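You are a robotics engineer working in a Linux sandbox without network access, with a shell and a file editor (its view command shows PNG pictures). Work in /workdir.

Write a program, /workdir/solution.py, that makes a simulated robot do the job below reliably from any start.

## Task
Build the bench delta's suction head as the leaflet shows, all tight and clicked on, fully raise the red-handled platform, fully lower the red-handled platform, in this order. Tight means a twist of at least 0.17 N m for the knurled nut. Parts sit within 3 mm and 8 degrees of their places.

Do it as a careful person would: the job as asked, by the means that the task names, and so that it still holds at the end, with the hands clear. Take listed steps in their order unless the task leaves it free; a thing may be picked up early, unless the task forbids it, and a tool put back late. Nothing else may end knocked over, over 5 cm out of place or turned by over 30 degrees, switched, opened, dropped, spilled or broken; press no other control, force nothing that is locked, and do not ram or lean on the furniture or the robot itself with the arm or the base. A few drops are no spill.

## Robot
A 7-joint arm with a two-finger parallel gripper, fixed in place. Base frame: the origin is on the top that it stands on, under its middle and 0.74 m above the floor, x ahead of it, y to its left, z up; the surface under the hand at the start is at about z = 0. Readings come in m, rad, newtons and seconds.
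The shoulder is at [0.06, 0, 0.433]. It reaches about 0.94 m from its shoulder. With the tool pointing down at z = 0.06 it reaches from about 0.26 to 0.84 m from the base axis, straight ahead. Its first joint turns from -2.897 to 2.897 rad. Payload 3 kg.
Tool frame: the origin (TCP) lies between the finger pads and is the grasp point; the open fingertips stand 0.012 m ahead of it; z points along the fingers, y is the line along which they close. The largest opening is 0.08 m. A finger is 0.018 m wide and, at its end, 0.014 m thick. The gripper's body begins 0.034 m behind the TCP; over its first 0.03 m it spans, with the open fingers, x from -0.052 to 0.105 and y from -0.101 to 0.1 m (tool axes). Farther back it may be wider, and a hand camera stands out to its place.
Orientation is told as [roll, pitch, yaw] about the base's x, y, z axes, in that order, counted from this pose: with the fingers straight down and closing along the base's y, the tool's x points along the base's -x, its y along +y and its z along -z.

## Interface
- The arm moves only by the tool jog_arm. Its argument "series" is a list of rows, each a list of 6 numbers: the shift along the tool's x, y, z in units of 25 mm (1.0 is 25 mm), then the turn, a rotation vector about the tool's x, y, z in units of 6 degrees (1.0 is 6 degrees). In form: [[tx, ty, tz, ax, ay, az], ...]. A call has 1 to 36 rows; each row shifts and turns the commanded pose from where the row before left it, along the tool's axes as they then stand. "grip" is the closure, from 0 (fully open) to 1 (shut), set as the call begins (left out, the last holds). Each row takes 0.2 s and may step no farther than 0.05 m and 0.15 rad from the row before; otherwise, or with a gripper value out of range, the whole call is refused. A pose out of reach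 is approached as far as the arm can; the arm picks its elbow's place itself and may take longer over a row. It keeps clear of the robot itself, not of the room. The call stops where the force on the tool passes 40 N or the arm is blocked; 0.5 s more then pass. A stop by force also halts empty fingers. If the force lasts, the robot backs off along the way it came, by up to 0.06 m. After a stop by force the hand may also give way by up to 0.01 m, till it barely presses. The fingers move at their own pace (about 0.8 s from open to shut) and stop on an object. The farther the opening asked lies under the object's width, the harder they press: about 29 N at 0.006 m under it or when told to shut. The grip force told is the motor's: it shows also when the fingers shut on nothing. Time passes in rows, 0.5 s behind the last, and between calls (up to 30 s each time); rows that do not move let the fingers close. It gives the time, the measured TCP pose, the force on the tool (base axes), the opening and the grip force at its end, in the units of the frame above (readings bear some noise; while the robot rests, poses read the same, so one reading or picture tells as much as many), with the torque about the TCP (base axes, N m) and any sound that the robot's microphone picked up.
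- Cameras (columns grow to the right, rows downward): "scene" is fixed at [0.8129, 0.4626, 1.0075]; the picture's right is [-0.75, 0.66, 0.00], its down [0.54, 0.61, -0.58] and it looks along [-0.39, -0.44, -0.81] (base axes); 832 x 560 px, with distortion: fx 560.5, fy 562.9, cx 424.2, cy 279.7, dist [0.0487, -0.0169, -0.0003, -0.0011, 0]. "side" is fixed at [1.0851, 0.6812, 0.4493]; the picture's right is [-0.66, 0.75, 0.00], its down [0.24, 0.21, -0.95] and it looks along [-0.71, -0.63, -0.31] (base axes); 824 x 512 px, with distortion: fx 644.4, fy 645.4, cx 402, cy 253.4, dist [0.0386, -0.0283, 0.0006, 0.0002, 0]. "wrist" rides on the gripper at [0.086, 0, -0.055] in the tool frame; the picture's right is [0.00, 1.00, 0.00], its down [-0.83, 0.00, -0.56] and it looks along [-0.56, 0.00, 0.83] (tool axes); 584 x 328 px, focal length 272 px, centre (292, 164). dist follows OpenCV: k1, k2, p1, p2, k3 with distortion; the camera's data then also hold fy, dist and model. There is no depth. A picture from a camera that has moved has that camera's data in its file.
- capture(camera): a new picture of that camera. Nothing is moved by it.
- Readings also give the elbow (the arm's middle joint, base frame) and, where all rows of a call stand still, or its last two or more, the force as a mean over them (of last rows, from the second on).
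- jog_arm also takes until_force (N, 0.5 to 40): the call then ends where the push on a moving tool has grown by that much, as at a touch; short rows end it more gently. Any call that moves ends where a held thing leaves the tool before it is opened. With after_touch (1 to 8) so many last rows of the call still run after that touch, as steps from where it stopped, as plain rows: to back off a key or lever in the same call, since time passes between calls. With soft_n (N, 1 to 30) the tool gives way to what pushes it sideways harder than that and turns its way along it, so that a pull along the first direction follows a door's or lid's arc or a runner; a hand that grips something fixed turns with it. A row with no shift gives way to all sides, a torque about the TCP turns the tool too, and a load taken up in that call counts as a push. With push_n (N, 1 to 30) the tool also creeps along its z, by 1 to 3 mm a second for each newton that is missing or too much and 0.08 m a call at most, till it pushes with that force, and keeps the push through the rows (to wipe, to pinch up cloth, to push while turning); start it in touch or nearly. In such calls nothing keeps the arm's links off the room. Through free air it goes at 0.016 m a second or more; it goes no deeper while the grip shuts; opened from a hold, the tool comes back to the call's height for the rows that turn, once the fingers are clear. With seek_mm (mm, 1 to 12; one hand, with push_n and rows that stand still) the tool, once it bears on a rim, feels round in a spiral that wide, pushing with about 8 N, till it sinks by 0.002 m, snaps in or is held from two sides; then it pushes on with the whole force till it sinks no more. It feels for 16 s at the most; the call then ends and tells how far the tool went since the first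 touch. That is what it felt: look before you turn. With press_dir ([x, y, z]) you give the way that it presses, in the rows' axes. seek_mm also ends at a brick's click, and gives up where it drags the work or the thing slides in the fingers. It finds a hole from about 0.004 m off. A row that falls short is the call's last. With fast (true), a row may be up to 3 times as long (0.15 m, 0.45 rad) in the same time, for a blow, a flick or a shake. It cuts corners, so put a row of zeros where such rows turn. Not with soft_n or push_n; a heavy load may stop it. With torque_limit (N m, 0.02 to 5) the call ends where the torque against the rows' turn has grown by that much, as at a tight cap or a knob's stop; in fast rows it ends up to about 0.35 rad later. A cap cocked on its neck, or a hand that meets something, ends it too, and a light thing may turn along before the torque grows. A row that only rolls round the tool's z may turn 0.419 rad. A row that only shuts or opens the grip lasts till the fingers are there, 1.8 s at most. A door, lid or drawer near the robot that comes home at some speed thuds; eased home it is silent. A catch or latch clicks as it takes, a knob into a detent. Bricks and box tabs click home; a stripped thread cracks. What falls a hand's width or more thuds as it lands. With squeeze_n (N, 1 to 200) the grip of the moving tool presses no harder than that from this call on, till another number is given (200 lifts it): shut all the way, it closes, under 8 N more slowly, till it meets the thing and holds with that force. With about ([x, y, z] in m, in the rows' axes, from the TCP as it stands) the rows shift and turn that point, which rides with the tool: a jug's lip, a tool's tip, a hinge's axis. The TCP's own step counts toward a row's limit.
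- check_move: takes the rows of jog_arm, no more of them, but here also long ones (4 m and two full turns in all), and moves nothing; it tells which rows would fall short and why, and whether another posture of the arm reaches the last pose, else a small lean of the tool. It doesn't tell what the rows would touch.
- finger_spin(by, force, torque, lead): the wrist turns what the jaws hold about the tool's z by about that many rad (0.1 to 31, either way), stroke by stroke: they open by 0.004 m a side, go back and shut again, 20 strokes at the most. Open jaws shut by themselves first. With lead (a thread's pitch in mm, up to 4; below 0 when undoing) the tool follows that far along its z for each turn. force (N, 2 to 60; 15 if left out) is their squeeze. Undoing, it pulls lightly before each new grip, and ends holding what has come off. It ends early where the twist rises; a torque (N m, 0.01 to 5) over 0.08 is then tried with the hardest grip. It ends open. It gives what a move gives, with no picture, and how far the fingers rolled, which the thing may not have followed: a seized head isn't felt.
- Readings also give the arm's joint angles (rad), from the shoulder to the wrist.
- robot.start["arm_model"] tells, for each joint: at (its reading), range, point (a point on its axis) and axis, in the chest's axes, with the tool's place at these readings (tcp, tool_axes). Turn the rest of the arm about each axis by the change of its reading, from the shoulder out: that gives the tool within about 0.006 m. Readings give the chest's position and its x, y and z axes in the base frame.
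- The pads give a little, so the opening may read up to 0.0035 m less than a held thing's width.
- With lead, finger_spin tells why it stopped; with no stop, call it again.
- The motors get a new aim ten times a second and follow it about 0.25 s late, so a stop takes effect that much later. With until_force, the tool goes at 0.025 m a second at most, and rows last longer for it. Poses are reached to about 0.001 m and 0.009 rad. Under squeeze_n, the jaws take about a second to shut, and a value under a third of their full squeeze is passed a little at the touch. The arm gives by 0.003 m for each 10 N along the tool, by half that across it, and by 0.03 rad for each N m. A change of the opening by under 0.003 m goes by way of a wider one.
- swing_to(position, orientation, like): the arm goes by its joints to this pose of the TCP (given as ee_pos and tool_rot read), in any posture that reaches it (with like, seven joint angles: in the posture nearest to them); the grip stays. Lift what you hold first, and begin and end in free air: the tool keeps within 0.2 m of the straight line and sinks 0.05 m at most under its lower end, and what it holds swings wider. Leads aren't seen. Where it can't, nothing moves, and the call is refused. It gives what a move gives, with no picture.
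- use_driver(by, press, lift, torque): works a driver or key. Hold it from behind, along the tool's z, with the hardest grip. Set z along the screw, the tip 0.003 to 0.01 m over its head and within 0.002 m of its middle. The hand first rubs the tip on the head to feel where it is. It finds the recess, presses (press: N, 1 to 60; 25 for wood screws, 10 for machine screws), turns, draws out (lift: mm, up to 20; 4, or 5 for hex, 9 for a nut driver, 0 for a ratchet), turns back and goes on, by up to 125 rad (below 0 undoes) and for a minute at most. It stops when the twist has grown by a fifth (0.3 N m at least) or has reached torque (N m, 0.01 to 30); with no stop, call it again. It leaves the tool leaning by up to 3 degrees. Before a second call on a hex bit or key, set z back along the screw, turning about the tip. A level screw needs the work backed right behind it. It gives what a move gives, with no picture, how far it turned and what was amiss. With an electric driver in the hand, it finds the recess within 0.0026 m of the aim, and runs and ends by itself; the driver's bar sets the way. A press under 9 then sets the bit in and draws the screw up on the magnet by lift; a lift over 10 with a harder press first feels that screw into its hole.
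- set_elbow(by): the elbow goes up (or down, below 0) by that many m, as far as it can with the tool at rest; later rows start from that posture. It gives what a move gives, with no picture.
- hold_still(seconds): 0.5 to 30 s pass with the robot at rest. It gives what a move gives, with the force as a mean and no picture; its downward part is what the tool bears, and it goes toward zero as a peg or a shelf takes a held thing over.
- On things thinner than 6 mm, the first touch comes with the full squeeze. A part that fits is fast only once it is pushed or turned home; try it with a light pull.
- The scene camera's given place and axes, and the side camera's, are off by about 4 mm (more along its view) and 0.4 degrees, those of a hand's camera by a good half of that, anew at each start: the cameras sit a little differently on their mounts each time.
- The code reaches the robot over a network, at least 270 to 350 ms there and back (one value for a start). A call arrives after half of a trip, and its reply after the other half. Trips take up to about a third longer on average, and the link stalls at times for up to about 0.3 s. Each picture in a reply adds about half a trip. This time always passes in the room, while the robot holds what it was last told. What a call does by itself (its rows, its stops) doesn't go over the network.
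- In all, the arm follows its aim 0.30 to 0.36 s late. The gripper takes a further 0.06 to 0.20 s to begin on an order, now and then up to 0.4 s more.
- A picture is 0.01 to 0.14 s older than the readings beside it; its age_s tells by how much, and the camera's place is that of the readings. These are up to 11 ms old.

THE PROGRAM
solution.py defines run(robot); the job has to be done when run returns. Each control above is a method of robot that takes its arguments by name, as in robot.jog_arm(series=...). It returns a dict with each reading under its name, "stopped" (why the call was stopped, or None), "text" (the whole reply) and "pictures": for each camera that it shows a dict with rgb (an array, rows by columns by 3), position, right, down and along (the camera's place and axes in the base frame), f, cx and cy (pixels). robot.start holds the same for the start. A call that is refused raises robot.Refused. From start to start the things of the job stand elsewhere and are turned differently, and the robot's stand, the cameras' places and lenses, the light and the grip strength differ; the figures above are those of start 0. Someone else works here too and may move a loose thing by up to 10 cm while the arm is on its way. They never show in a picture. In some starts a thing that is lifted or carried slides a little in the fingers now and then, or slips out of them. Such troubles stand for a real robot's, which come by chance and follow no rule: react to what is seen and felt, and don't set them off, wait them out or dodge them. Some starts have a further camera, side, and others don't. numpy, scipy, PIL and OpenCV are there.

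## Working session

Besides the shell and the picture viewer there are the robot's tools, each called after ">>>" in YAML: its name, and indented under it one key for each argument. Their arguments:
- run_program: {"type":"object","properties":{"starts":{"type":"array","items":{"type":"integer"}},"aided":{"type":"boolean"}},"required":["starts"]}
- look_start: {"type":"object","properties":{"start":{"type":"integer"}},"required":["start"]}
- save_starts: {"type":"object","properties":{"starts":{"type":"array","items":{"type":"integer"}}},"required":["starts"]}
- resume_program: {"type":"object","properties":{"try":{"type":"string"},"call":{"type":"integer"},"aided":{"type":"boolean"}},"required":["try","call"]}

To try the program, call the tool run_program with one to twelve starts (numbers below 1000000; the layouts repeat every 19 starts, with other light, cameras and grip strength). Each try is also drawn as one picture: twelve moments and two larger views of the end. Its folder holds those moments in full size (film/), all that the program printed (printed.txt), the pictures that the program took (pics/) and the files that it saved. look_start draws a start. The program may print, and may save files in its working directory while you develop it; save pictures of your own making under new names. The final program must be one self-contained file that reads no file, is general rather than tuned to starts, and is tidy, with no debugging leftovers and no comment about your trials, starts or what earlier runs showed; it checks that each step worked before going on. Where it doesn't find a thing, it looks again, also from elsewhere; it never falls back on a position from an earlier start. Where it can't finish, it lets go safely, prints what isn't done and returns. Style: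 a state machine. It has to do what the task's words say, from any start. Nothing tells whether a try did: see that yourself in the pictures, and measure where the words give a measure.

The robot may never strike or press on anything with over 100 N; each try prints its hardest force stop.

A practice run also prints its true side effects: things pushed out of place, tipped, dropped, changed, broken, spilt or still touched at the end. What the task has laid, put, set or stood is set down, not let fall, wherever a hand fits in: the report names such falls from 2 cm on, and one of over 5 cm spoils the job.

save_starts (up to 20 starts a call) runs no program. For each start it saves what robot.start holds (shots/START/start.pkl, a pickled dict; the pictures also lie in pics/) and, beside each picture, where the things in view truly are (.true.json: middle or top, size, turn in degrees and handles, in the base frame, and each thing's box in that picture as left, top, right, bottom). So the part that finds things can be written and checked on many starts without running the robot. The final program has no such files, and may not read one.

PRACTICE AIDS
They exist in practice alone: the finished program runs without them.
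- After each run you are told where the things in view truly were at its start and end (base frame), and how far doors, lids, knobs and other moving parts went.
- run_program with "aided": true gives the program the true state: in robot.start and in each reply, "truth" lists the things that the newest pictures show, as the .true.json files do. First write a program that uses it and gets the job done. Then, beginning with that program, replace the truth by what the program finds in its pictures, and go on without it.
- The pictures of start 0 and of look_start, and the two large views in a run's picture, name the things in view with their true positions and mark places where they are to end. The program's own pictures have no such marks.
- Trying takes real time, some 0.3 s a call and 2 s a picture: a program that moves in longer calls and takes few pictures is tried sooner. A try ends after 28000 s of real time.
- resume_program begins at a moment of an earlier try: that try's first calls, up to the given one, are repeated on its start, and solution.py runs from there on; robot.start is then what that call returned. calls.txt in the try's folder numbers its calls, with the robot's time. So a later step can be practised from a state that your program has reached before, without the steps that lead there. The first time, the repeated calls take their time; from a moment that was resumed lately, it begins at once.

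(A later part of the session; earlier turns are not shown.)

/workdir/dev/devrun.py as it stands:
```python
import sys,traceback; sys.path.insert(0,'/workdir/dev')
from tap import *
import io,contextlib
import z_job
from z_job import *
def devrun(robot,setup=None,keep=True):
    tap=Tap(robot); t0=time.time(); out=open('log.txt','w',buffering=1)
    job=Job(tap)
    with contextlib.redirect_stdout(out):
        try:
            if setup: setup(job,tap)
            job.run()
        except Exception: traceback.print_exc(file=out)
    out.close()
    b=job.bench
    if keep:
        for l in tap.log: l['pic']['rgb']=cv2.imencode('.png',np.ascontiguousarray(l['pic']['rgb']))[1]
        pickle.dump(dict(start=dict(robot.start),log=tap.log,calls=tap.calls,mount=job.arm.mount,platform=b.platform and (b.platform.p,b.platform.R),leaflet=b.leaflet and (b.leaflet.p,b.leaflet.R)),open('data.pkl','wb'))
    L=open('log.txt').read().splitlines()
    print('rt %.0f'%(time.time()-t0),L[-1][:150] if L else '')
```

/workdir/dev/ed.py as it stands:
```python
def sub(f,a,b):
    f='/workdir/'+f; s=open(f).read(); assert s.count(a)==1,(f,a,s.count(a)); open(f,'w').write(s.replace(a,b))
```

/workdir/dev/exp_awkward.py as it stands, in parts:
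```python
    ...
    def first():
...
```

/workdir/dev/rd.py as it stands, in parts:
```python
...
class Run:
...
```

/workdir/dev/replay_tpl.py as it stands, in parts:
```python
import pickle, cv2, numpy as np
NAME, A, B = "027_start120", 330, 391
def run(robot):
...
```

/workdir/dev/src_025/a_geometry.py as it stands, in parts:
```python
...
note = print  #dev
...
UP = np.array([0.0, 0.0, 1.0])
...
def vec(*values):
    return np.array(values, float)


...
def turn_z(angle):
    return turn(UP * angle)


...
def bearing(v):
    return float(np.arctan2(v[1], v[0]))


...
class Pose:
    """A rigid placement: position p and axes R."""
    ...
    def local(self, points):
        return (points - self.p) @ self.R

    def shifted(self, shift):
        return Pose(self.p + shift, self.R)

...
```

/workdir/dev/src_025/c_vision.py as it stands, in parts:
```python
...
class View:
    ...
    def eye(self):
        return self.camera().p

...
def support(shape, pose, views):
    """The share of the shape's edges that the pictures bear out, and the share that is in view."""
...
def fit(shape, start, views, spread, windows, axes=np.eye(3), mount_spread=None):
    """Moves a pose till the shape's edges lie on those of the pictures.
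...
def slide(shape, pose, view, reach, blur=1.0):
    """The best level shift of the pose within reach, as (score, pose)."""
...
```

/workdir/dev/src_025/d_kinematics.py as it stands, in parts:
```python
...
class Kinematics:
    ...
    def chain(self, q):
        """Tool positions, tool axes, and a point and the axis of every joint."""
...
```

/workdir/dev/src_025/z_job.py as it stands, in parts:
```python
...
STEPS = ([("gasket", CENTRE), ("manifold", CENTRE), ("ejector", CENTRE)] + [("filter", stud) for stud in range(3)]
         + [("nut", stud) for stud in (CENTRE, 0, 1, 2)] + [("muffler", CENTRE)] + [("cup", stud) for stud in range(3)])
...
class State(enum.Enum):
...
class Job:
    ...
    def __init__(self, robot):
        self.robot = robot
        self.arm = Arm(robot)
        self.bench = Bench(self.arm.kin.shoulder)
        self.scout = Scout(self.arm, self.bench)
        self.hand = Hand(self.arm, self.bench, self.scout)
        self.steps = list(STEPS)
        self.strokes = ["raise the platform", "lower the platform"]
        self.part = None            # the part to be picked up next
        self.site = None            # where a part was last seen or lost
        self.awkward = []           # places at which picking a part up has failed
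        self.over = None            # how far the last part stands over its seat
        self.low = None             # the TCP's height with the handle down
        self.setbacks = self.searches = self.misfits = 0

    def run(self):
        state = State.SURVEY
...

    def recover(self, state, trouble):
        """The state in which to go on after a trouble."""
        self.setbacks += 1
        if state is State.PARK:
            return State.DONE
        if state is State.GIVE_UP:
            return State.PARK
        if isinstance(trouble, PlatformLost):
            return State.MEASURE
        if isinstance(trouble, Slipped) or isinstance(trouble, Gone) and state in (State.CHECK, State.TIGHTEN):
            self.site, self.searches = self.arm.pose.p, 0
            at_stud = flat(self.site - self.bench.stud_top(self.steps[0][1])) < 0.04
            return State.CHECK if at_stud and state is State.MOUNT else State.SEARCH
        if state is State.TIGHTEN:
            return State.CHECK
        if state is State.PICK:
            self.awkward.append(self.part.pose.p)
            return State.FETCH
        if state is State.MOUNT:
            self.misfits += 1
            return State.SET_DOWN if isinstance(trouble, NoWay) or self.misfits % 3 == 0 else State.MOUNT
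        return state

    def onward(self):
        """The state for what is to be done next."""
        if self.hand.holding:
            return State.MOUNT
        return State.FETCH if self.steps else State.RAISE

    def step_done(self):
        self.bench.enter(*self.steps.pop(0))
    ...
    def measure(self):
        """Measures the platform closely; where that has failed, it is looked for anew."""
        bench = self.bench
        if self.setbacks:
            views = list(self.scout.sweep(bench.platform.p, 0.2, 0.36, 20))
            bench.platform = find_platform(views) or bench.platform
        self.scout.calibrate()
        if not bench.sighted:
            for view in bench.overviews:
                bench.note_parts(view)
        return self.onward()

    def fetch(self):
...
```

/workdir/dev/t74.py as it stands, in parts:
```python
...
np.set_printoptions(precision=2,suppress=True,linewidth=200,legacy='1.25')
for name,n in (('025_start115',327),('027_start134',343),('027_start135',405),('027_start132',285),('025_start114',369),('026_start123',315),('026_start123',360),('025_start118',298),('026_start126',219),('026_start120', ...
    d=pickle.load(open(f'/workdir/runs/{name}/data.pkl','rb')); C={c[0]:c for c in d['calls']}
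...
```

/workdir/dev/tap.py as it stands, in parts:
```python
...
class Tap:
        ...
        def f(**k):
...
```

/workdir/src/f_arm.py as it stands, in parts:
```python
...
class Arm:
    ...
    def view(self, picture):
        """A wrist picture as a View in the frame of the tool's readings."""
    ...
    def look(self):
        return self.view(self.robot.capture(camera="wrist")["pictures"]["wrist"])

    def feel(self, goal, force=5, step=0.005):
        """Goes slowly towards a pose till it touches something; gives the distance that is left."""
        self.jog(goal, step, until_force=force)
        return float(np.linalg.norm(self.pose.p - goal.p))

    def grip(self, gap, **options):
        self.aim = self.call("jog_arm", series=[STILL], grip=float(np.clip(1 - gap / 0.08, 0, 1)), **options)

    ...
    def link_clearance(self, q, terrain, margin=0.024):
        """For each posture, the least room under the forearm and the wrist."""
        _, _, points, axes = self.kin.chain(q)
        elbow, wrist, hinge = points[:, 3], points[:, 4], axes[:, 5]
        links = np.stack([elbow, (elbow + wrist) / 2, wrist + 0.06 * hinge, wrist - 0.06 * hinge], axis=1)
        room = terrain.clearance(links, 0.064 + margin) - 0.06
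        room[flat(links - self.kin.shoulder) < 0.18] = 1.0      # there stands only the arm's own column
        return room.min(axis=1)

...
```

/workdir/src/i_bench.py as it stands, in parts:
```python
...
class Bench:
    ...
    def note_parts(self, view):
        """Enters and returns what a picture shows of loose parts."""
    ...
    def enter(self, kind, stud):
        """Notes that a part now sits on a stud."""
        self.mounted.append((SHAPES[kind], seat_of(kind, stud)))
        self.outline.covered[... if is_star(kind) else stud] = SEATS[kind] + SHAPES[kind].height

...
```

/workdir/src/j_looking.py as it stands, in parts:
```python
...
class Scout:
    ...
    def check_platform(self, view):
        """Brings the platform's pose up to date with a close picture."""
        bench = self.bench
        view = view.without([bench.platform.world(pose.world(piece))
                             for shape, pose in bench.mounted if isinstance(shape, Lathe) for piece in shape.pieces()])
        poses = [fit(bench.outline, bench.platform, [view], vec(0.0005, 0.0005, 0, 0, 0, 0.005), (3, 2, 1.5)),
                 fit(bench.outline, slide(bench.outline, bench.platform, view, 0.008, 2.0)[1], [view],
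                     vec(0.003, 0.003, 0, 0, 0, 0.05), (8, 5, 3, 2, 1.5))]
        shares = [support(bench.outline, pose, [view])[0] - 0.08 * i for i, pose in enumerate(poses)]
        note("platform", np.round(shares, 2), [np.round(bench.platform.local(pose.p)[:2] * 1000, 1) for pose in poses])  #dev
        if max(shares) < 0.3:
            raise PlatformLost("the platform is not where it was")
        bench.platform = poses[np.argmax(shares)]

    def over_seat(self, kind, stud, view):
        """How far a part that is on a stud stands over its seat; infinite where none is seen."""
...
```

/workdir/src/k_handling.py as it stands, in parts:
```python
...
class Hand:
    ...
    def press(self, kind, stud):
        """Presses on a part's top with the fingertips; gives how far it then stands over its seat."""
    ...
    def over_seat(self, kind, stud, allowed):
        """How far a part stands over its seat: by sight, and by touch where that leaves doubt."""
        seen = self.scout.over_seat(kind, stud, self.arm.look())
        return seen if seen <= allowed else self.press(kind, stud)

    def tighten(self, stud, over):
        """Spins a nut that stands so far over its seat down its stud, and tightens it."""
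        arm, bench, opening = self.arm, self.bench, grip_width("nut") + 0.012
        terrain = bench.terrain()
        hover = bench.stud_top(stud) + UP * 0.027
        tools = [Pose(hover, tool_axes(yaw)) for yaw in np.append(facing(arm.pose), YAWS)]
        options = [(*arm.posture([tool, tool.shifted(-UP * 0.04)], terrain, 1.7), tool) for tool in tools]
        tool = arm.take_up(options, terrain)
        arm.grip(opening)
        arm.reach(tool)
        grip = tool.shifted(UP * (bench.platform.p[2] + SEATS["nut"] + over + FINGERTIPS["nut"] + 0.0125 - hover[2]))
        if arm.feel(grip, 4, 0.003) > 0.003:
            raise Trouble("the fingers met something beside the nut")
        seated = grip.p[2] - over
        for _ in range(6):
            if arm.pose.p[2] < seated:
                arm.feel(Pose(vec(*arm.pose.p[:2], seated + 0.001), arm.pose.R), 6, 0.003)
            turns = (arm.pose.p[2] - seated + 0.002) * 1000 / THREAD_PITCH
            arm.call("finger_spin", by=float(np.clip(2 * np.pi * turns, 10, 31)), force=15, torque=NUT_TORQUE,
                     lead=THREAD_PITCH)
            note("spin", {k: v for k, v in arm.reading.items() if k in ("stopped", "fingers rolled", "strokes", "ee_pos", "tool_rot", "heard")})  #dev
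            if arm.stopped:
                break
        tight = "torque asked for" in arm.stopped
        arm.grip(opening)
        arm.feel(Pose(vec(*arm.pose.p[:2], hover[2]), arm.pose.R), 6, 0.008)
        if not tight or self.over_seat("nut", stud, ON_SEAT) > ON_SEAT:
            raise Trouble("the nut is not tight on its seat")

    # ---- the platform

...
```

```bash
cd /workdir; grep -n "def slide" -A22 src/c_vision.py; grep -n "def support" -A12 src/c_vision.py; grep -n "def fit" -A40 src/c_vision.py; cat src/g_finding.py; grep -n "class Platform" -A42 src/b_shapes.py; cat dev/exp_awkward.py | head -40; cat dev/build.py
```

```text
249:def slide(shape, pose, view, reach, blur=1.0):
250-    """The best level shift of the pose within reach, as (score, pose)."""
251-    _, pixels, normals = view.trace(shape, pose)
252-    scale = view.scale(pose.p)
253-    stride = max(1.0, 1.5 * blur)
254-    s = np.arange(-np.ceil(reach * scale / stride), np.ceil(reach * scale / stride) + 1) * stride
255-    shifts = np.stack(np.meshgrid(s, s), axis=-1).reshape(-1, 1, 2)
256-    scores = view.agreement(pixels + shifts, normals, blur).mean(axis=1)
257-    best = scores.argmax()
258-    return scores[best], Pose(view.on_level(view.project(pose.p) + shifts[best, 0], pose.p[2]), pose.R)
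194:def support(shape, pose, views):
195-    """The share of the shape's edges that the pictures bear out, and the share that is in view."""
196-    hits, shown = [], []
197-    for view in views:
198-        _, pixels, normals = view.trace(shape, pose)
199-        offsets, weights = view.edges_near(pixels, normals, 1.5)
200-        found = pixels + offsets[:, None] * normals
201-        hits.append(np.clip(view.agreement(found, normals) * 1.5, 0, 1) * np.exp(-(offsets / 1.2) ** 2)
202-                    * (weights > 0))
203-        shown.append(view.shows(pixels))
204-    hits, shown = np.concatenate(hits), np.concatenate(shown)
205-    return hits.sum() / max(shown.sum(), 0.4 * len(shown)), shown.mean()
206-
208:def fit(shape, start, views, spread, windows, axes=np.eye(3), mount_spread=None):
209-    """Moves a pose till the shape's edges lie on those of the pictures.
210-
211-    spread tells how far it may be off in shift and turn along axes. With mount_spread the
212-    wrist camera's mount correction is fitted as well, in place.
213-    """
214-    mount = views[0].mount
215-    spread = np.concatenate([spread, np.zeros(7) if mount_spread is None else mount_spread])
216-    free = np.flatnonzero(spread > 0)
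217-    x = np.concatenate([np.zeros(6), mount])
218-
219-    def placed(x):
220-        return Pose(start.p + axes @ x[:3], turn(axes @ x[3:6]) @ start.R)
221-
222-    for window in windows:
223-        traces = []
224-        for view in views:
225-            points, pixels, normals = view.trace(shape, placed(x))
226-            offsets, weights = view.edges_near(pixels, normals, window)
227-            traces.append((points, pixels + offsets[:, None] * normals, normals, weights))
228-        weights = np.concatenate([trace[3] for trace in traces])
229-
230-        def misses(x):
231-            pose, trial = placed(x), None if mount_spread is None else x[6:]
232-            return np.concatenate([np.sum((view.project(pose.world(points), trial) - found) * normals, axis=1)
233-                                   for view, (points, found, normals, _) in zip(views, traces)])
234-
235-        miss = misses(x)
236-        slopes = np.column_stack([(misses(x + 1e-3 * spread * (np.arange(13) == i)) - miss) / 1e-3
237-                                  for i in free])
238-        now, step = x[free] / spread[free], np.zeros(len(free))
239-        for softness in (0.6, 0.4, 0.25, 0.25):
240-            w = weights / (1 + ((miss + slopes @ step) / (softness * window)) ** 2)
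241-            step = -np.linalg.solve(slopes.T @ (slopes * w[:, None]) + np.eye(len(free)),
242-                                    slopes.T @ (w * miss) + now)
243-        x[free] += step * spread[free]
244-        if mount_spread is not None:
245-            mount[:] = x[6:]
246-    return placed(x)
247-
248-
from f_arm import *  #dev

# -------------------------------------------------------- finding the fixtures

HANDLE = vec(0.096, 0.0, 0.004)     # its middle, in the platform's frame
LEVEL = [1, 1, 0, 0, 0, 1]          # what stands on the table only slides and turns


def blobs(mask, smallest=1):
    """The connected parts of a mask, each as its (column, row) pixels."""
    count, labels, stats, _ = cv2.connectedComponentsWithStats(mask.astype(np.uint8))
    return [np.argwhere(labels == i)[:, ::-1] for i in range(1, count) if stats[i, 4] >= smallest]


def find_platform(views):
    """The platform's pose from its red handle and its six edges, or None."""
    shape, found = Platform(), []
    for view in views:
        tone = tones(cv2.GaussianBlur(view.rgb, (0, 0), 1.0)) - view.cast
        red = (tone[..., 1] < -0.5) & (tone[..., 2] < -0.15) & (view.clear > 0)
        for blob in blobs(red, 30):
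            handle = view.on_level(blob.mean(axis=0), PLATFORM_HEIGHT + 0.008)
            if flat(handle) > 1.0 or not 0.012 < np.sqrt(len(blob)) / view.scale(handle) < 0.05:
                continue
            handle[2] = PLATFORM_HEIGHT
            tries = [slide(shape, Pose(handle - HANDLE[0] * heading(a), turn_z(a)), view, 0.012, 2.0)
                     for a in np.radians(np.arange(0, 360, 6))]
            for _, pose in sorted(tries, key=lambda item: -item[0])[:3]:
                pose = fit(shape, pose, [view], vec(0.01, 0.01, 0, 0, 0, 0.1), (5, 3, 2))
                share, shown = support(shape, pose, [view])
                found.append((share * shown * min(1.0, view.scale(pose.p) / 900), share, pose))
    _, share, pose = max(found, key=lambda item: item[0], default=(0, 0, None))
    return pose if share > 0.35 else None


def find_leaflet(views, plan, on_table):
    """The pose of the leaflet, a pale board that stands within the table's outline, or None."""
    shape, across = Leaflet(), np.linspace(-0.9, 0.9, 7)
    places = plan.grid()[::3, ::3][on_table[::3, ::3]]
    base = shape.face(vec(-0.7, 0.7), 0.6)
    paper = shape.face(across, vec(0.08, 0.36, 0.64, 0.92)[:, None])
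    foot = shape.face(across, 0.0) + vec(0.025, 0, 0)
    rim = np.vstack([shape.face(vec(-1.2, 1.2)[:, None], vec(0.25, 0.5, 0.75)), shape.face(across, 1.13)])
    points, yaws = np.vstack([paper, foot, rim]), np.radians(np.arange(0, 360, 10))
    scores = np.array([-1e3 * ~plan.at(on_table, places[:, None] + base @ turn_z(yaw).T).all(axis=1) for yaw in yaws])
    for view in views:
        tone = tones(view.rgb) - view.cast
        table = is_table(tone)
        pale = (tone[..., 0] > 0.2) & ~table
        pale = cv2.blur(cv2.morphologyEx(np.float32(pale), cv2.MORPH_CLOSE, disc(7)), (7, 7))
        for i, yaw in enumerate(yaws):
            pixels = view.project(places[:, None] + points @ turn_z(yaw).T)
            white, blue = view.pick(pale, pixels), view.pick(table, pixels)
            merit = np.hstack([(white - 0.5 - blue)[:, :len(paper)], (0.5 * blue - white)[:, len(paper):]])
            scores[i] += (merit * view.shows(pixels)).sum(axis=1)
    found = []
    for i, k in zip(*np.unravel_index(np.argsort(-scores, axis=None)[:6], scores.shape)):
        pose = fit(shape, Pose(places[k], turn_z(yaws[i])), views, vec(0.02, 0.02, 0, 0, 0, 0.1), (14, 10, 7, 4))
        shares = [support(shape, fit(shape, pose, [view], 0.01 * np.array(LEVEL), (4, 2)), [view]) for view in views]
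        found.append((sum((share - 0.25) * shown for share, shown in shares), pose))
    merit, pose = max(found, key=lambda item: item[0])
    return pose if merit > 0.1 else None
128:class Platform:
129-    """The delta's platform. Its frame lies in the middle of its top, with x towards the handle."""
130-
131-    studs = np.array([STUD_CIRCLE * heading(a) for a in STUD_ANGLES] + [np.zeros(3)])
132-
133-    def __init__(self):
134-        self.covered = np.zeros(4)      # how far up each stud is hidden by parts
135-
136-    def outline(self, eye):
137-        pieces = []
138-        for k in range(6):
139-            middle = PLATFORM_APOTHEM * heading(np.radians(30 + 60 * k))
140-            along = 0.026 * heading(np.radians(120 + 60 * k))
141-            pieces.append(segment(middle - along, middle + along, 18))
142-        for stud, covered in zip(self.studs, self.covered):
143-            low, high = covered + 0.003, STUD_LENGTH - 0.003
144-            if high > low:
145-                pieces += flanks([STUD_RADIUS] * 2, (low, high), eye, int(250 * (high - low)) + 2, stud[:2])
146-                away = bearing(stud - eye)
147-                pieces.append(ring(STUD_RADIUS - 0.001, STUD_LENGTH, 5, stud[:2], away - 1, 2))
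148-        return joined(pieces)
149-
150-
151-class Leaflet:
152-    """The leaning board. Its frame lies in the middle of its foot, with x towards the reader."""
153-
154-    WIDTH, LENGTH, LEAN, BASE = 0.42, 0.297, np.radians(30), 0.2
155-
156-    def face(self, across, along):
157-        """Points of the board, by shares of its half width and of its length."""
158-        across, along = np.broadcast_arrays(across, along)
159-        return np.stack([-along * self.LENGTH * np.sin(self.LEAN), across * self.WIDTH / 2,
160-                         along * self.LENGTH * np.cos(self.LEAN)], axis=-1).reshape(-1, 3)
161-
162-    def outline(self, eye):
163-        corners = self.face(vec(-1, 1, 1, -1), vec(0, 0, 1, 1))
164-        return joined([segment(corners[k - 1], corners[k], 24) for k in range(4)])
165-
166-
167-SHAPES = {
168-    "gasket": Star(0.005),
169-    "manifold": Star(0.012),
170-    "ejector": tube(13.2, 14, 4.3),
TARGETS=[((0.36, -0.085), [('cup', 0.183, 0.208, 0)]), ((0.456, 0.053), [('cup', 0.24, 0.369, 84)]), ((0.45, 0.366), [('nut', 0.273, 0.466, 46), ('muffler', 0.233, 0.196, 92)]), ((0.315, 0.195), [('filter', 0.008, 0.34, 90)]), ((0.26, -0.185), [('nut', 0.154, 0.235, 0)]), ((0.527, -0.017), [('cup', 0.163, 0.197, 0)]), ((0.31, -0.185), [('filter', 0.172, 0.142, 0)]), ((0.456, 0.053), [('filter', 0.196, 0.167, 32)]), ((0.36, -0.185), [('nut', 0.491, 0.18, 31)])]
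def setup(job,tap):
    measure=job.measure
    def first():
        measure(); job.measure=measure; b=job.bench
        T=min(TARGETS,key=lambda t:flat(np.array(t[0])-b.platform.p[:2])+np.mean([min([flat(s[2][:2]-vec(x,y)) for s in b.sighted if s[1]==k]+[1]) for k,x,y,_ in t[1]]))[1]
        keep=[min([s for s in b.sighted if s[1]==k],key=lambda s:flat(s[2][:2]-vec(x,y))) for k,x,y,_ in T]
        others=[s for s in b.sighted if not any(s is q for q in keep)]
        job.awkward=[s[2] for s in others for _ in range(4) if all(flat(s[2]-q[2])>0.03 for q in keep)]
        b.sighted=[(0.0,s[1],s[2]) for s in keep]+others
        job.steps=[(t[0],i) for i,t in enumerate(T)]
        return State.FETCH
    job.measure=first; job.check=job.step_done; job.raise_platform=lambda: State.PARK; job.search=lambda: State.GIVE_UP
    tap.limit=2000
def run(robot): devrun(robot,setup)
import glob,sys,re
dev=len(sys.argv)>1
out=[]
for f in sorted(glob.glob('/workdir/src/[a-z]_*.py')):
    L=[l for l in open(f).read().splitlines() if not (l.endswith('#dev') and (not dev or re.match(r'from \w+ import \*',l)))]
    out.append('\n'.join(L).strip('\n'))
head=open('/workdir/src/header.txt').read()
s=head+'\n\n\n'.join(out)+'\n'
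if dev:
    t=open('/workdir/dev/tap.py').read().replace("; sys.path.insert(0,'/workdir/src')","")
    d=open('/workdir/dev/devrun.py').read(); d=d[d.index('def devrun'):]
    s+='\nimport io,contextlib,traceback\n'+t+d+'\n'+(open(sys.argv[1]).read() if sys.argv[1].endswith('.py') else 'def run(robot): devrun(robot)\n')
open('/workdir/solution.py','w').write(s); compile(s,'s','exec'); print(len(s.splitlines()),'lines')
```

```bash
cd /workdir; cp -r src dev/src_027; python - <<'E'
import sys; sys.path.insert(0,'dev')
from ed import sub
sub('src/f_arm.py','''        """For each posture, the least room under the forearm and the wrist."""
        _, _, points, axes = self.kin.chain(q)
        elbow, wrist, hinge = points[:, 3], points[:, 4], axes[:, 5]
        links = np.stack([elbow, (elbow + wrist) / 2, wrist + 0.06 * hinge, wrist - 0.06 * hinge], axis=1)
''','''        """For each posture, the least room under the forearm, the wrist and the last joint's housing."""
        p, R, points, axes = self.kin.chain(q)
        elbow, wrist, hinge, housing = points[:, 3], points[:, 4], axes[:, 5], p - 0.225 * R[:, :, 2]
        links = np.stack([elbow, (elbow + wrist) / 2, wrist + 0.06 * hinge, wrist - 0.06 * hinge, housing], axis=1)
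''')
sub('src/j_looking.py','''        poses = [fit(bench.outline, bench.platform, [view], vec(0.0005, 0.0005, 0, 0, 0, 0.005), (3, 2, 1.5)),
                 fit(bench.outline, slide(bench.outline, bench.platform, view, 0.008, 2.0)[1], [view],
                     vec(0.003, 0.003, 0, 0, 0, 0.05), (8, 5, 3, 2, 1.5))]
        shares = [support(bench.outline, pose, [view])[0] - 0.08 * i for i, pose in enumerate(poses)]
        note("platform", np.round(shares, 2), [np.round(bench.platform.local(pose.p)[:2] * 1000, 1) for pose in poses])  #dev
        if max(shares) < 0.3:
''','''        poses = [fit(bench.outline, bench.platform, [view], vec(0.0005, 0.0005, 0, 0, 0, 0.005), (3, 2, 1.5))]
        for angle in (0.0, -0.07, 0.07):
            _, pose = slide(bench.outline, bench.platform @ Pose(np.zeros(3), turn_z(angle)), view, 0.008, 2.0)
            poses.append(fit(bench.outline, pose, [view], vec(0.003, 0.003, 0, 0, 0, 0.05), (8, 5, 3, 2, 1.5)))
        shares = [support(bench.outline, pose, [view])[0] - 0.08 * (i > 0) for i, pose in enumerate(poses)]
        note("platform", np.round([shares[0], max(shares[1:])], 2), [np.round([*bench.platform.local(pose.p)[:2] * 1000, np.degrees(bearing(bench.platform.R.T @ pose.R[:, 0]))], 1) for pose in (poses[0], poses[1 + np.argmax(shares[1:])])])  #dev
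        if max(shares) < 0.42:
''')
E
cat > dev/t75.py <<'E'
from rd import *
import glob,time
notes=[]
j_looking.note=lambda *a: notes.append(a)
names=[f.split('/')[-2] for f in sorted(glob.glob('/workdir/runs/027_start*/data.pkl'))]+['025_start115']
for name in names[int(sys.argv[1])::2]:
    r=Run(name); b=r.bench
    if name=='027_start120': b.platform=Pose([0.4501,0.3665,0.1372],turn_z(np.radians(-10.7)))
    if name in('027_start134','025_start115'): b.platform=Pose([0.3097,-0.135,b.platform.p[2]],np.eye(3))
    out=[]; done=0
    for m in re.finditer(r">> (\w+) \[\('(\w+)', (\d)\)\] t \S+ call (\d+)",r.text):
        st,kind,stud,c=m.group(1),m.group(2),int(m.group(3)),int(m.group(4))
        while done<STEPS.index((kind,stud)): b.enter(*STEPS[done]); done+=1
        if st in('CHECK','TIGHTEN'):
            n=min(x for x in r.log if x>c); v=r.view(n); keep=b.platform; t=time.time()
            try: r.job.scout.check_platform(v)
            except PlatformLost: pass
            s=notes[-1][1]; o=r.job.scout.over_seat(kind,stud,v) if name in('027_start134','025_start115') and kind=='nut' else None
            if o is not None: print('   ',st,kind,stud,n,s,notes[-2][2],round(o*1000,1),notes[-1][1].max(),round(time.time()-t,1))
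            else: b.platform=keep
            out.append(f'{kind[0]}{max(s):.2f}')
            if c>430 and name=='027_start134': break
    print(name,*out,flush=True)
E
cd dev; python t75.py 0 > /tmp/o0 2>&1 & python t75.py 1 > /tmp/o1 2>&1; wait; cat /tmp/o0 /tmp/o1
```

```text
027_start116 g0.77 m0.75 e0.76 f0.80 f0.81 f0.79 n0.77 n0.77 n0.74 n0.79 n0.74 n0.78 n0.63 n0.39 m0.62 c0.74 c0.84 c0.67
027_start120 g0.33 m0.21 e0.29 f0.23 f0.29 f0.30 n0.27 n0.25 n0.26 n0.32 n0.39 n0.39
027_start133 g0.78 m0.74 e0.73 f0.72 f0.75 f0.84 n0.86 n0.80 n0.66 n0.65 n0.67 n0.55 n0.72 n0.62 m0.69 c0.75 c0.79 c0.65
027_start135 g0.77 m0.71 e0.76 f0.79 f0.80 f0.71 n0.71 n0.71 n0.76 n0.79 n0.85 n0.51 n0.64 n0.75 m0.59 c0.72 c0.79 c0.71
027_start137 g0.80 m0.73 e0.79 f0.73 f0.73 f0.77 n0.73 n0.85 n0.82 n0.85 n0.79 n0.52 n0.69 n0.77 m0.67 c0.89 c0.80 c0.87
027_start139 g0.80 m0.72 e0.78 f0.67 f0.74 f0.81 n0.76 n0.76 n0.74 n0.78 n0.73 n0.85
    CHECK nut 3 232 [0.77 0.68] [array([ 0.2, -0.1, -0.1]), array([ 0.2, -0.1, -0.1])] 8.0 0.57 0.1
    TIGHTEN nut 3 244 [0.41 0.34] [array([-0.3, -0.7, -0. ]), array([-0.3, -0.7, -0. ])] 3.2 0.57 0.1
    CHECK nut 0 278 [0.73 0.66] [array([ 0.5,  0. , -0.1]), array([ 0.5,  0. , -0.2])] 7.7 0.68 0.1
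    TIGHTEN nut 0 289 [0.71 0.63] [array([-0.2,  0.2, -0. ]), array([-0.3,  0.2, -0. ])] 0.3 0.56 0.1
    CHECK nut 1 320 [0.71 0.64] [array([ 0.3, -0.3,  0. ]), array([ 0.3, -0.3, -0. ])] 8.2 0.54 0.1
    TIGHTEN nut 1 332 [0.27 0.31] [array([-0.1, -0.3,  0.1]), array([-4.4, -2.5, -3.9])] inf 0.14 0.1
    CHECK nut 2 360 [0.19 0.5 ] [array([-0.5,  0.3,  0. ]), array([-2.8, -4.9,  2.8])] 8.3 0.71 0.1
    TIGHTEN nut 2 376 [0.65 0.56] [array([ 0. , -0.1,  0.1]), array([ 0. , -0.1,  0.4])] 0.4 0.6 0.1
025_start115 g0.79 m0.73 e0.65 f0.71 f0.70 f0.74 n0.77 n0.41 n0.73 n0.71 n0.71 n0.31 n0.50 n0.65 m0.75 c0.67 c0.78 c0.54
027_start119 g0.81 m0.74 e0.72 f0.74 f0.82 f0.70 n0.71 n0.77 n0.67 n0.86 n0.79 n0.62 n0.78 n0.81 m0.59 c0.85 c0.66 c0.81
027_start132 g0.78 m0.74 e0.77 f0.78 f0.84 f0.63 n0.84 n0.78 n0.61 n0.87 n0.75 n0.82 n0.79 n0.81 m0.63 c0.75 c0.75 c0.72
    CHECK nut 3 211 [0.77 0.7 ] [array([ 0.3, -0.1, -0.1]), array([ 0.3, -0.1, -0.3])] 7.7 0.6 0.1
    TIGHTEN nut 3 223 [0.41 0.34] [array([-0. , -0.6, -0.1]), array([-0.2, -0.7, -0.4])] 3.5 0.6 0.1
    CHECK nut 0 260 [0.73 0.66] [array([-0.1, -0. , -0.1]), array([-0.1, -0. , -0.3])] 8.0 0.66 0.1
    TIGHTEN nut 0 274 [0.79 0.72] [array([ 0. , -0.1,  0.1]), array([ 0.1, -0.2,  0.2])] 0.1 0.62 0.1
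    CHECK nut 1 301 [0.76 0.7 ] [array([ 0.3,  0.1, -0. ]), array([ 0.4,  0.1, -0.3])] 8.3 0.61 0.1
    TIGHTEN nut 1 313 [0.21 0.39] [array([-0.1, -0.6,  0. ]), array([-3.9, -2.2,  0.8])] inf 0.22 0.1
    CHECK nut 1 319 [0.19 0.54] [array([-0.9,  0.3,  0. ]), array([-2.8, -1.7,  1.2])] 1.1 0.49 0.1
    CHECK nut 1 325 [0.71 0.64] [array([ 0.9, -0.3,  0. ]), array([ 1. , -0.4, -0. ])] 1.2 0.47 0.1
    CHECK nut 1 331 [0.73 0.67] [array([ 0.1, -0. ,  0. ]), array([0.1, 0. , 0.2])] 1.1 0.51 0.1
    TIGHTEN nut 1 350 [0.81 0.73] [array([ 0.4,  0. , -0. ]), array([ 0.5, -0. , -0.1])] 0.8 0.56 0.1
    CHECK nut 1 358 [0.8  0.73] [array([ 0.1, -0.1,  0.1]), array([ 0. , -0. ,  0.4])] 0.9 0.54 0.1
    CHECK nut 1 364 [0.8  0.72] [array([-0., -0.,  0.]), array([-0. ,  0. ,  0.2])] 1.0 0.55 0.1
    CHECK nut 1 370 [0.8  0.72] [array([ 0. , -0.1,  0. ]), array([ 0. , -0.1,  0.2])] 0.5 0.55 0.1
    TIGHTEN nut 1 385 [0.49 0.5 ] [array([-0.7, -0.3,  0.1]), array([-1. , -0.9,  0.7])] -0.3 0.46 0.1
    CHECK nut 2 417 [0.22 0.61] [array([-0.1,  0.5, -0. ]), array([8. , 1.3, 2.8])] 7.8 0.67 0.1
    CHECK nut 2 425 [0.71 0.63] [array([ 0.1,  0.4, -0.1]), array([ 0.1,  0.6, -0.3])] 7.2 0.49 0.1
    CHECK nut 2 433 [0.7  0.63] [array([ 0.2, -0.1, -0.1]), array([ 0.3, -0. , -0.3])] 7.7 0.52 0.1
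027_start134 g0.83 m0.73 e0.76 f0.74 f0.74 f0.79 n0.77 n0.41 n0.73 n0.79 n0.76 n0.39 n0.54 n0.71 n0.73 n0.81 n0.80 n0.80 n0.80 n0.50 n0.61 n0.71 n0.70
027_start136 g0.79 m0.70 e0.66 f0.70 f0.81 f0.80 n0.65 n0.84 n0.64 n0.77 n0.71 n0.84 n0.74 n0.72 m0.62 c0.86 c0.79 c0.62
027_start138 g0.78 m0.73 e0.72 f0.76 f0.83 f0.75 n0.65 n0.83 n0.77 n0.78 n0.81 n0.40 n0.69 n0.77 m0.70 c0.79 c0.64 c0.80
027_start140 g0.79 m0.73 e0.74 f0.70 f0.75 f0.84 n0.71 n0.84 n0.79 n0.64 n0.82 n0.81 n0.74 n0.74 m0.82 c0.65 c0.84 c0.86
```

```bash
cd /workdir; python - <<'E'
import sys; sys.path.insert(0,'dev')
from ed import sub
sub('src/k_handling.py','''        seen = self.scout.over_seat(kind, stud, self.arm.look())
        return seen if seen <= allowed else self.press(kind, stud)
''','''        view = self.arm.look()
        seen = self.scout.over_seat(kind, stud, view)
        if seen == np.inf:
            self.scout.check_platform(view)
            seen = self.scout.over_seat(kind, stud, view)
        return seen if seen <= allowed else self.press(kind, stud)
''')
sub('src/k_handling.py','''        tight = "torque asked for" in arm.stopped
        arm.grip(opening)
''','''        tight = "torque asked for" in arm.stopped
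        arm.grip(0)
        left = arm.feel(arm.aim.shifted(-UP * 0.009), 6, 0.001)  #dev
        note("pushed down", round(9 - left * 1000, 1), arm.gap, arm.reading["wrist_force"])  #dev
        arm.feel(arm.aim.shifted(-UP * 0.009), 6, 0.001)        # the thread may have drawn the platform up  #clean
        arm.grip(opening)
''')
sub('src/z_job.py','''        self.low = None             # the TCP's height with the handle down
''','''        self.low = None             # the TCP's height with the handle down
        self.pending = State.FETCH  # the state to go on in once the platform is measured
''')
sub('src/z_job.py','''    def recover(self, state, trouble):
        """The state in which to go on after a trouble."""
        self.setbacks += 1
        if state is State.PARK:
            return State.DONE
        if state is State.GIVE_UP:
            return State.PARK
        if isinstance(trouble, PlatformLost):
            return State.MEASURE
        if isinstance''','''    def recover(self, state, trouble):
        """The state in which to go on after a trouble. Where the delta may have moved, it is measured first."""
        self.setbacks += 1
        if state in (State.SURVEY, State.GIVE_UP, State.PARK):
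            return {State.GIVE_UP: State.PARK, State.PARK: State.DONE}.get(state, state)
        if state is not State.MEASURE or isinstance(trouble, Slipped):
            self.pending = self.remedy(state, trouble)
        doubtful = state is State.MEASURE or isinstance(trouble, (PlatformLost, Bumped))
        return State.MEASURE if doubtful else self.pending

    def remedy(self, state, trouble):
        """The state that makes up for a trouble."""
        if isinstance''')
sub('src/z_job.py','''    def onward(self):
        """The state for what is to be done next."""
        if self.hand.holding:
            return State.MOUNT
        return State.FETCH if self.steps else State.RAISE

''','')
sub('src/z_job.py','''        self.setbacks = self.searches = self.misfits = 0
        return self.onward()
''','''        self.setbacks = self.searches = self.misfits = 0
        return State.FETCH if self.steps else State.RAISE
''')
sub('src/z_job.py','''                bench.note_parts(view)
        return self.onward()
''','''                bench.note_parts(view)
        return self.pending
''')
s=open('src/k_handling.py').read()
s=s.replace('''        left = arm.feel(arm.aim.shifted(-UP * 0.009), 6, 0.001)  #dev
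        note("pushed down", round(9 - left * 1000, 1), arm.gap, arm.reading["wrist_force"])  #dev
        arm.feel(arm.aim.shifted(-UP * 0.009), 6, 0.001)        # the thread may have drawn the platform up  #clean
''','''        z0, f0 = arm.pose.p[2], arm.reading["wrist_force"]  #dev
        arm.feel(arm.aim.shifted(-UP * 0.009), 6, 0.001)        # the thread may have drawn the platform up
        note("pushed down", round((z0 - arm.pose.p[2]) * 1000, 1), arm.gap, f0, arm.reading["wrist_force"])  #dev
''')
open('src/k_handling.py','w').write(s)
E
grep -n onward src/*.py; cat dev/summ.py; cat dev/t60.py; grep -h "^pressed\|^over seat" runs/02[567]_start*/log.txt | grep -B1 pressed | grep -v "^--" | head -70
```

```text
import sys,glob,re
for d in sorted(glob.glob(f'/workdir/runs/{sys.argv[1]}_start*'),key=lambda d:int(d.split('start')[1])):
    n=int(d.split('start')[1]); L=open(d+'/log.txt').read().splitlines(); last=''; out={}
    for l in L:
        m=re.match(r">> (\w+) \[(.*)\] t (\S+) call (\d+)",l)
        if m: last=m; continue
        if re.match(r'[A-Z_]+: ',l) or 'Error' in l or l.startswith('set down') or 'crack' in l or 'its limit' in l or 'blocked' in l or 'thud' in l:
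            t='set down' if l.startswith('set down') else 'thud' if 'thud' in l else 'limit '+l.split()[1] if 'its limit' in l else l.strip()[:52]
            out.setdefault((re.sub(r"[(') ]",'',last.group(2)),t),[]).append(last.group(4))
    ref=sum('REFUSED' in l for l in L)
    print(f'== {n} (L{n%19}) t={last.group(3)} ref {ref}',*['DONE' for l in L if l.startswith('The job')],'; '.join(f"{k[0]} c{v[0]}{'x%d'%len(v) if len(v)>1 else ''} {k[1]}" for k,v in out.items()))
from rd import *
import glob
N=0
for d in sorted(glob.glob('/workdir/runs/02[56]_start*/data.pkl'))[int(sys.argv[1])::2]:
    name=d.split('/')[3]; r=Run(name)
    for m in re.finditer(r'>> PICK .* call (\d+)',r.text):
        c=int(m.group(1)); mounted_upto(r,c); p=part_at(r,c)
        if is_star(p.kind): continue
        hv=r.view(r.pics(c,c+30)[0]).without(r.bench.fixtures()); N+=1
        O=r.hand.grasp_options(p,r.bench.ground(p.pose.p,p.views,p)); o=min(O,key=lambda o:o[0],default=(np.inf,))
        if not np.isfinite(o[0]): print(name,c,p.kind,'NONE'); continue
        tool,w,op=o[2]; p.glimpses=[hv]; lack=r.bench.ground(p.pose.p,p.views,p).lack(tool,(w,op),0.0)
        pegs=len(list(p.pegs_beside()))*(p.pose.p[2]-p.shape.height/2<.004)
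        if lack>=.002 or pegs: print(name,c,p.kind,p.pose.p,round(np.degrees(p.pose.tilt)),f'cost {o[0]:.1f} lack {lack:.4f} tips {tip_height(tool):.4f} table pegs {pegs}',flush=True)
print(N)
over seat [0.39 0.38 0.28 0.23 0.23 0.25 0.24 0.24 0.25] 0.2
pressed muffler 0.2
over seat [0.36 0.56 0.57 0.58 0.38 0.33 0.29 0.25 0.28] 3.8
pressed nut 0.8
over seat [0.1  0.08 0.13 0.13 0.09 0.08 0.06 0.09 0.11] 3.6
pressed nut 0.8
over seat [0.21 0.21 0.14 0.14 0.12 0.11 0.11 0.12 0.11] 0.4
pressed muffler 1.2
over seat [0.22 0.22 0.2  0.12 0.13 0.12 0.12 0.11 0.09] 0.1
pressed muffler 1.5
over seat [0.3  0.6  0.59 0.52 0.51 0.34 0.33 0.33 0.32] 2.7
pressed nut 0.9
over seat [0.72 0.72 0.73 0.73 0.73 0.71 0.63 0.61 0.6 ] 5.3
pressed filter 0.9
over seat [0.23 0.24 0.17 0.15 0.12 0.13 0.12 0.13 0.13] 0.9
pressed muffler 1.6
over seat [0.23 0.21 0.16 0.13 0.11 0.12 0.1  0.11 0.09] -0.1
pressed muffler 2.3
over seat [0.31 0.57 0.6  0.63 0.44 0.34 0.34 0.37 0.3 ] 4.0
pressed nut 0.8
over seat [0.22 0.21 0.16 0.22 0.24 0.25 0.26 0.29 0.31] 11.8
pressed muffler 0.8
over seat [0.24 0.24 0.16 0.15 0.19 0.19 0.19 0.22 0.23] 0.7
pressed muffler 1.4
over seat [0.51 0.59 0.59 0.48 0.41 0.38 0.35 0.38 0.36] 2.8
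pressed nut 0.0
over seat [0.19 0.2  0.14 0.11 0.09 0.09 0.1  0.1  0.08] 0.5
pressed muffler 0.7
over seat [0.22 0.22 0.14 0.17 0.17 0.19 0.2  0.18 0.15] 0.0
pressed muffler 2.5
over seat [0.31 0.31 0.23 0.14 0.14 0.14 0.15 0.16 0.11] 0.2
pressed muffler 1.0
over seat [0.35 0.34 0.19 0.13 0.13 0.11 0.11 0.12 0.1 ] -0.0
pressed muffler 1.4
over seat [0.25 0.29 0.54 0.55 0.44 0.32 0.27 0.24 0.32] 4.5
pressed nut 1.4
over seat [0.22 0.22 0.14 0.11 0.11 0.1  0.1  0.1  0.08] 0.4
pressed muffler 1.9
over seat [0.29 0.3  0.24 0.14 0.12 0.12 0.14 0.15 0.1 ] 0.4
pressed muffler 2.2
over seat [0.26 0.45 0.47 0.49 0.27 0.27 0.23 0.25 0.26] 3.7
pressed nut 0.3
over seat [0.24 0.24 0.16 0.15 0.12 0.12 0.12 0.11 0.11] 0.1
pressed muffler 1.1
over seat [0.34 0.34 0.25 0.16 0.13 0.16 0.15 0.16 0.11] 0.2
pressed muffler 1.6
over seat [0.25 0.25 0.19 0.16 0.15 0.12 0.1  0.1  0.08] 0.4
pressed muffler 1.5
over seat [0.31 0.33 0.23 0.15 0.14 0.17 0.18 0.19 0.12] -0.0
pressed muffler 0.9
over seat [0.3  0.59 0.61 0.56 0.39 0.25 0.32 0.31 0.31] 3.4
pressed nut 1.1
over seat [0.2  0.2  0.2  0.21 0.19 0.16 0.12 0.22 0.21] 10.9
pressed nut 8.9
over seat [0.19 0.21 0.19 0.18 0.16 0.19 0.19 0.21 0.18] 1.7
pressed nut 10.6
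over seat [0.21 0.21 0.2  0.2  0.16 0.22 0.24 0.2  0.17] 9.0
pressed nut 11.1
over seat [0.22 0.19 0.21 0.2  0.2  0.23 0.22 0.19 0.19] 7.6
pressed nut 8.6
over seat [0.18 0.19 0.23 0.2  0.2  0.21 0.21 0.15 0.15] 2.8
pressed nut 15.1
over seat [0.2  0.2  0.21 0.22 0.21 0.22 0.25 0.19 0.2 ] 8.9
pressed nut 15.0
over seat [0.2  0.17 0.16 0.16 0.16 0.19 0.2  0.16 0.18] 0.3
pressed nut 14.8
over seat [0.17 0.16 0.16 0.17 0.18 0.21 0.19 0.15 0.16] 7.4
pressed nut 5.4
over seat [0.21 0.19 0.22 0.59 0.54 0.46 0.22 0.18 0.25] 4.8
pressed nut 0.7
```

```bash
cd /workdir; sed -n 30,105p src/z_job.py; cd dev; (python t60.py 0 > /tmp/o0 2>&1 &  python t60.py 1 > /tmp/o1 2>&1; wait); cat /tmp/o0 /tmp/o1 | cut -c1-170
```

```text
class Job:
    """The state machine. Each state is a method that returns the next state."""

    def __init__(self, robot):
        self.robot = robot
        self.arm = Arm(robot)
        self.bench = Bench(self.arm.kin.shoulder)
        self.scout = Scout(self.arm, self.bench)
        self.hand = Hand(self.arm, self.bench, self.scout)
        self.steps = list(STEPS)
        self.strokes = ["raise the platform", "lower the platform"]
        self.part = None            # the part to be picked up next
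        self.site = None            # where a part was last seen or lost
        self.awkward = []           # places at which picking a part up has failed
        self.over = None            # how far the last part stands over its seat
        self.low = None             # the TCP's height with the handle down
        self.pending = State.FETCH  # the state to go on in once the platform is measured
        self.setbacks = self.searches = self.misfits = 0

    def run(self):
        state = State.SURVEY
        while state is not State.DONE:
            note(">>", state.name, self.steps[:1], "t", self.arm.reading["time_s"], "call", getattr(self.robot, "n", ""))  #dev
            try:
                state = getattr(self, state.value)()
            except (Trouble, self.robot.Refused) as trouble:
                print(f"{state.name}: {trouble}")
                state = self.recover(state, trouble)
            spent = self.setbacks > PATIENCE or self.arm.reading["time_s"] > TIME_LIMIT and self.steps
            if spent and state not in (State.PARK, State.DONE):
                state = State.GIVE_UP

    def recover(self, state, trouble):
        """The state in which to go on after a trouble. Where the delta may have moved, it is measured first."""
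        self.setbacks += 1
        if state in (State.SURVEY, State.GIVE_UP, State.PARK):
            return {State.GIVE_UP: State.PARK, State.PARK: State.DONE}.get(state, state)
        if state is not State.MEASURE or isinstance(trouble, Slipped):
            self.pending = self.remedy(state, trouble)
        doubtful = state is State.MEASURE or isinstance(trouble, (PlatformLost, Bumped))
        return State.MEASURE if doubtful else self.pending

    def remedy(self, state, trouble):
        """The state that makes up for a trouble."""
        if isinstance(trouble, Slipped) or isinstance(trouble, Gone) and state in (State.CHECK, State.TIGHTEN):
            self.site, self.searches = self.arm.pose.p, 0
            at_stud = flat(self.site - self.bench.stud_top(self.steps[0][1])) < 0.04
            return State.CHECK if at_stud and state is State.MOUNT else State.SEARCH
        if state is State.TIGHTEN:
            return State.CHECK
        if state is State.PICK:
            self.awkward.append(self.part.pose.p)
            return State.FETCH
        if state is State.MOUNT:
            self.misfits += 1
            return State.SET_DOWN if isinstance(trouble, NoWay) or self.misfits % 3 == 0 else State.MOUNT
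        return state

    def step_done(self):
        self.bench.enter(*self.steps.pop(0))
        self.setbacks = self.searches = self.misfits = 0
        return State.FETCH if self.steps else State.RAISE

    def survey(self):
        """Finds the table, the delta and the leaflet."""
        bench, pictures = self.bench, self.robot.start["pictures"]
        views = [View(pictures[camera]) for camera in ("scene", "side") if camera in pictures]
        views.append(self.arm.view(pictures["wrist"]) if self.setbacks == 0 else self.arm.look())
        for view in views:
            bench.note_table(view)
        bench.platform = find_platform(views + bench.overviews)
        bench.leaflet = find_leaflet(views, bench.plan, bench.on_table)
        near, radius = (self.arm.pose.p, 2.0) if bench.platform is None else (bench.platform.p, 0.58)
        close = list(self.scout.sweep(near, radius, 0.4 + 0.03 * self.setbacks, 120))
        bench.platform = find_platform(close) or bench.platform
        bench.leaflet = find_leaflet(views + close, bench.plan, bench.on_table)
025_start114 434 cup [0.546  0.2569 0.014 ] 0 cost 0.2 lack 0.0000 tips 0.0044 table pegs 2
025_start114 467 cup [0.3936 0.1668 0.0219] 0 cost 0.3 lack 0.0042 tips 0.0123 table pegs 0
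025_start122 104 filter [0.4197 0.2446 0.0145] 0 cost 0.6 lack 0.0070 tips 0.0095 table pegs 0
025_start130 152 filter [0.1955 0.167  0.0104] 32 cost 4.1 lack 0.0000 tips 0.0016 table pegs 1
025_start130 242 nut [0.3004 0.2471 0.014 ] 0 cost 0.3 lack 0.0055 tips 0.0110 table pegs 0
026_start119 150 filter [0.2251 0.1245 0.0083] 90 cost 2.1 lack 0.0000 tips 0.0011 table pegs 1
026_start121 104 filter [0.1382 0.3536 0.0145] 0 cost 0.3 lack 0.0070 tips 0.0095 table pegs 0
026_start121 132 filter [0.0079 0.3397 0.0081] 89 cost 1.7 lack 0.0000 tips 0.0008 table pegs 1
026_start121 455 cup [0.113  0.3069 0.0215] 0 cost 0.5 lack 0.0047 tips 0.0118 table pegs 0
026_start125 255 nut [0.2213 0.2058 0.0051] 0 cost 1.0 lack 0.0000 tips 0.0075 table pegs 1
026_start125 296 nut [0.4775 0.2597 0.0096] 44 cost 0.6 lack 0.0000 tips 0.0037 table pegs 1
026_start125 424 cup [0.4325 0.3538 0.0127] 0 cost 0.2 lack 0.0134 tips 0.0031 table pegs 3
107
025_start115 114 filter [0.3731 0.1369 0.0147] 0 cost 0.6 lack 0.0068 tips 0.0097 table pegs 0
025_start115 421 cup [0.387  0.0749 0.021 ] 0 cost 0.3 lack 0.0051 tips 0.0114 table pegs 0
025_start124 103 filter [0.42   0.0692 0.0139] 0 cost 0.6 lack 0.0076 tips 0.0089 table pegs 0
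025_start124 440 cup [ 0.4816 -0.0487  0.0202] 0 cost 0.3 lack 0.0059 tips 0.0106 table pegs 0
026_start116 280 nut [0.2657 0.007  0.0143] 0 cost 0.8 lack 0.0052 tips 0.0113 table pegs 0
026_start126 390 cup [ 0.5959 -0.5413  0.0211] 0 cost 0.3 lack 0.0050 tips 0.0115 table pegs 0
026_start128 368 muffler [0.238  0.3091 0.0184] 0 cost 0.3 lack 0.0048 tips 0.0117 table pegs 0
026_start128 456 cup [0.0805 0.3625 0.0214] 0 cost 0.4 lack 0.0048 tips 0.0117 table pegs 0
118
```

```bash
cd /workdir; python dev/build.py dev
```

```text
2228 lines
```

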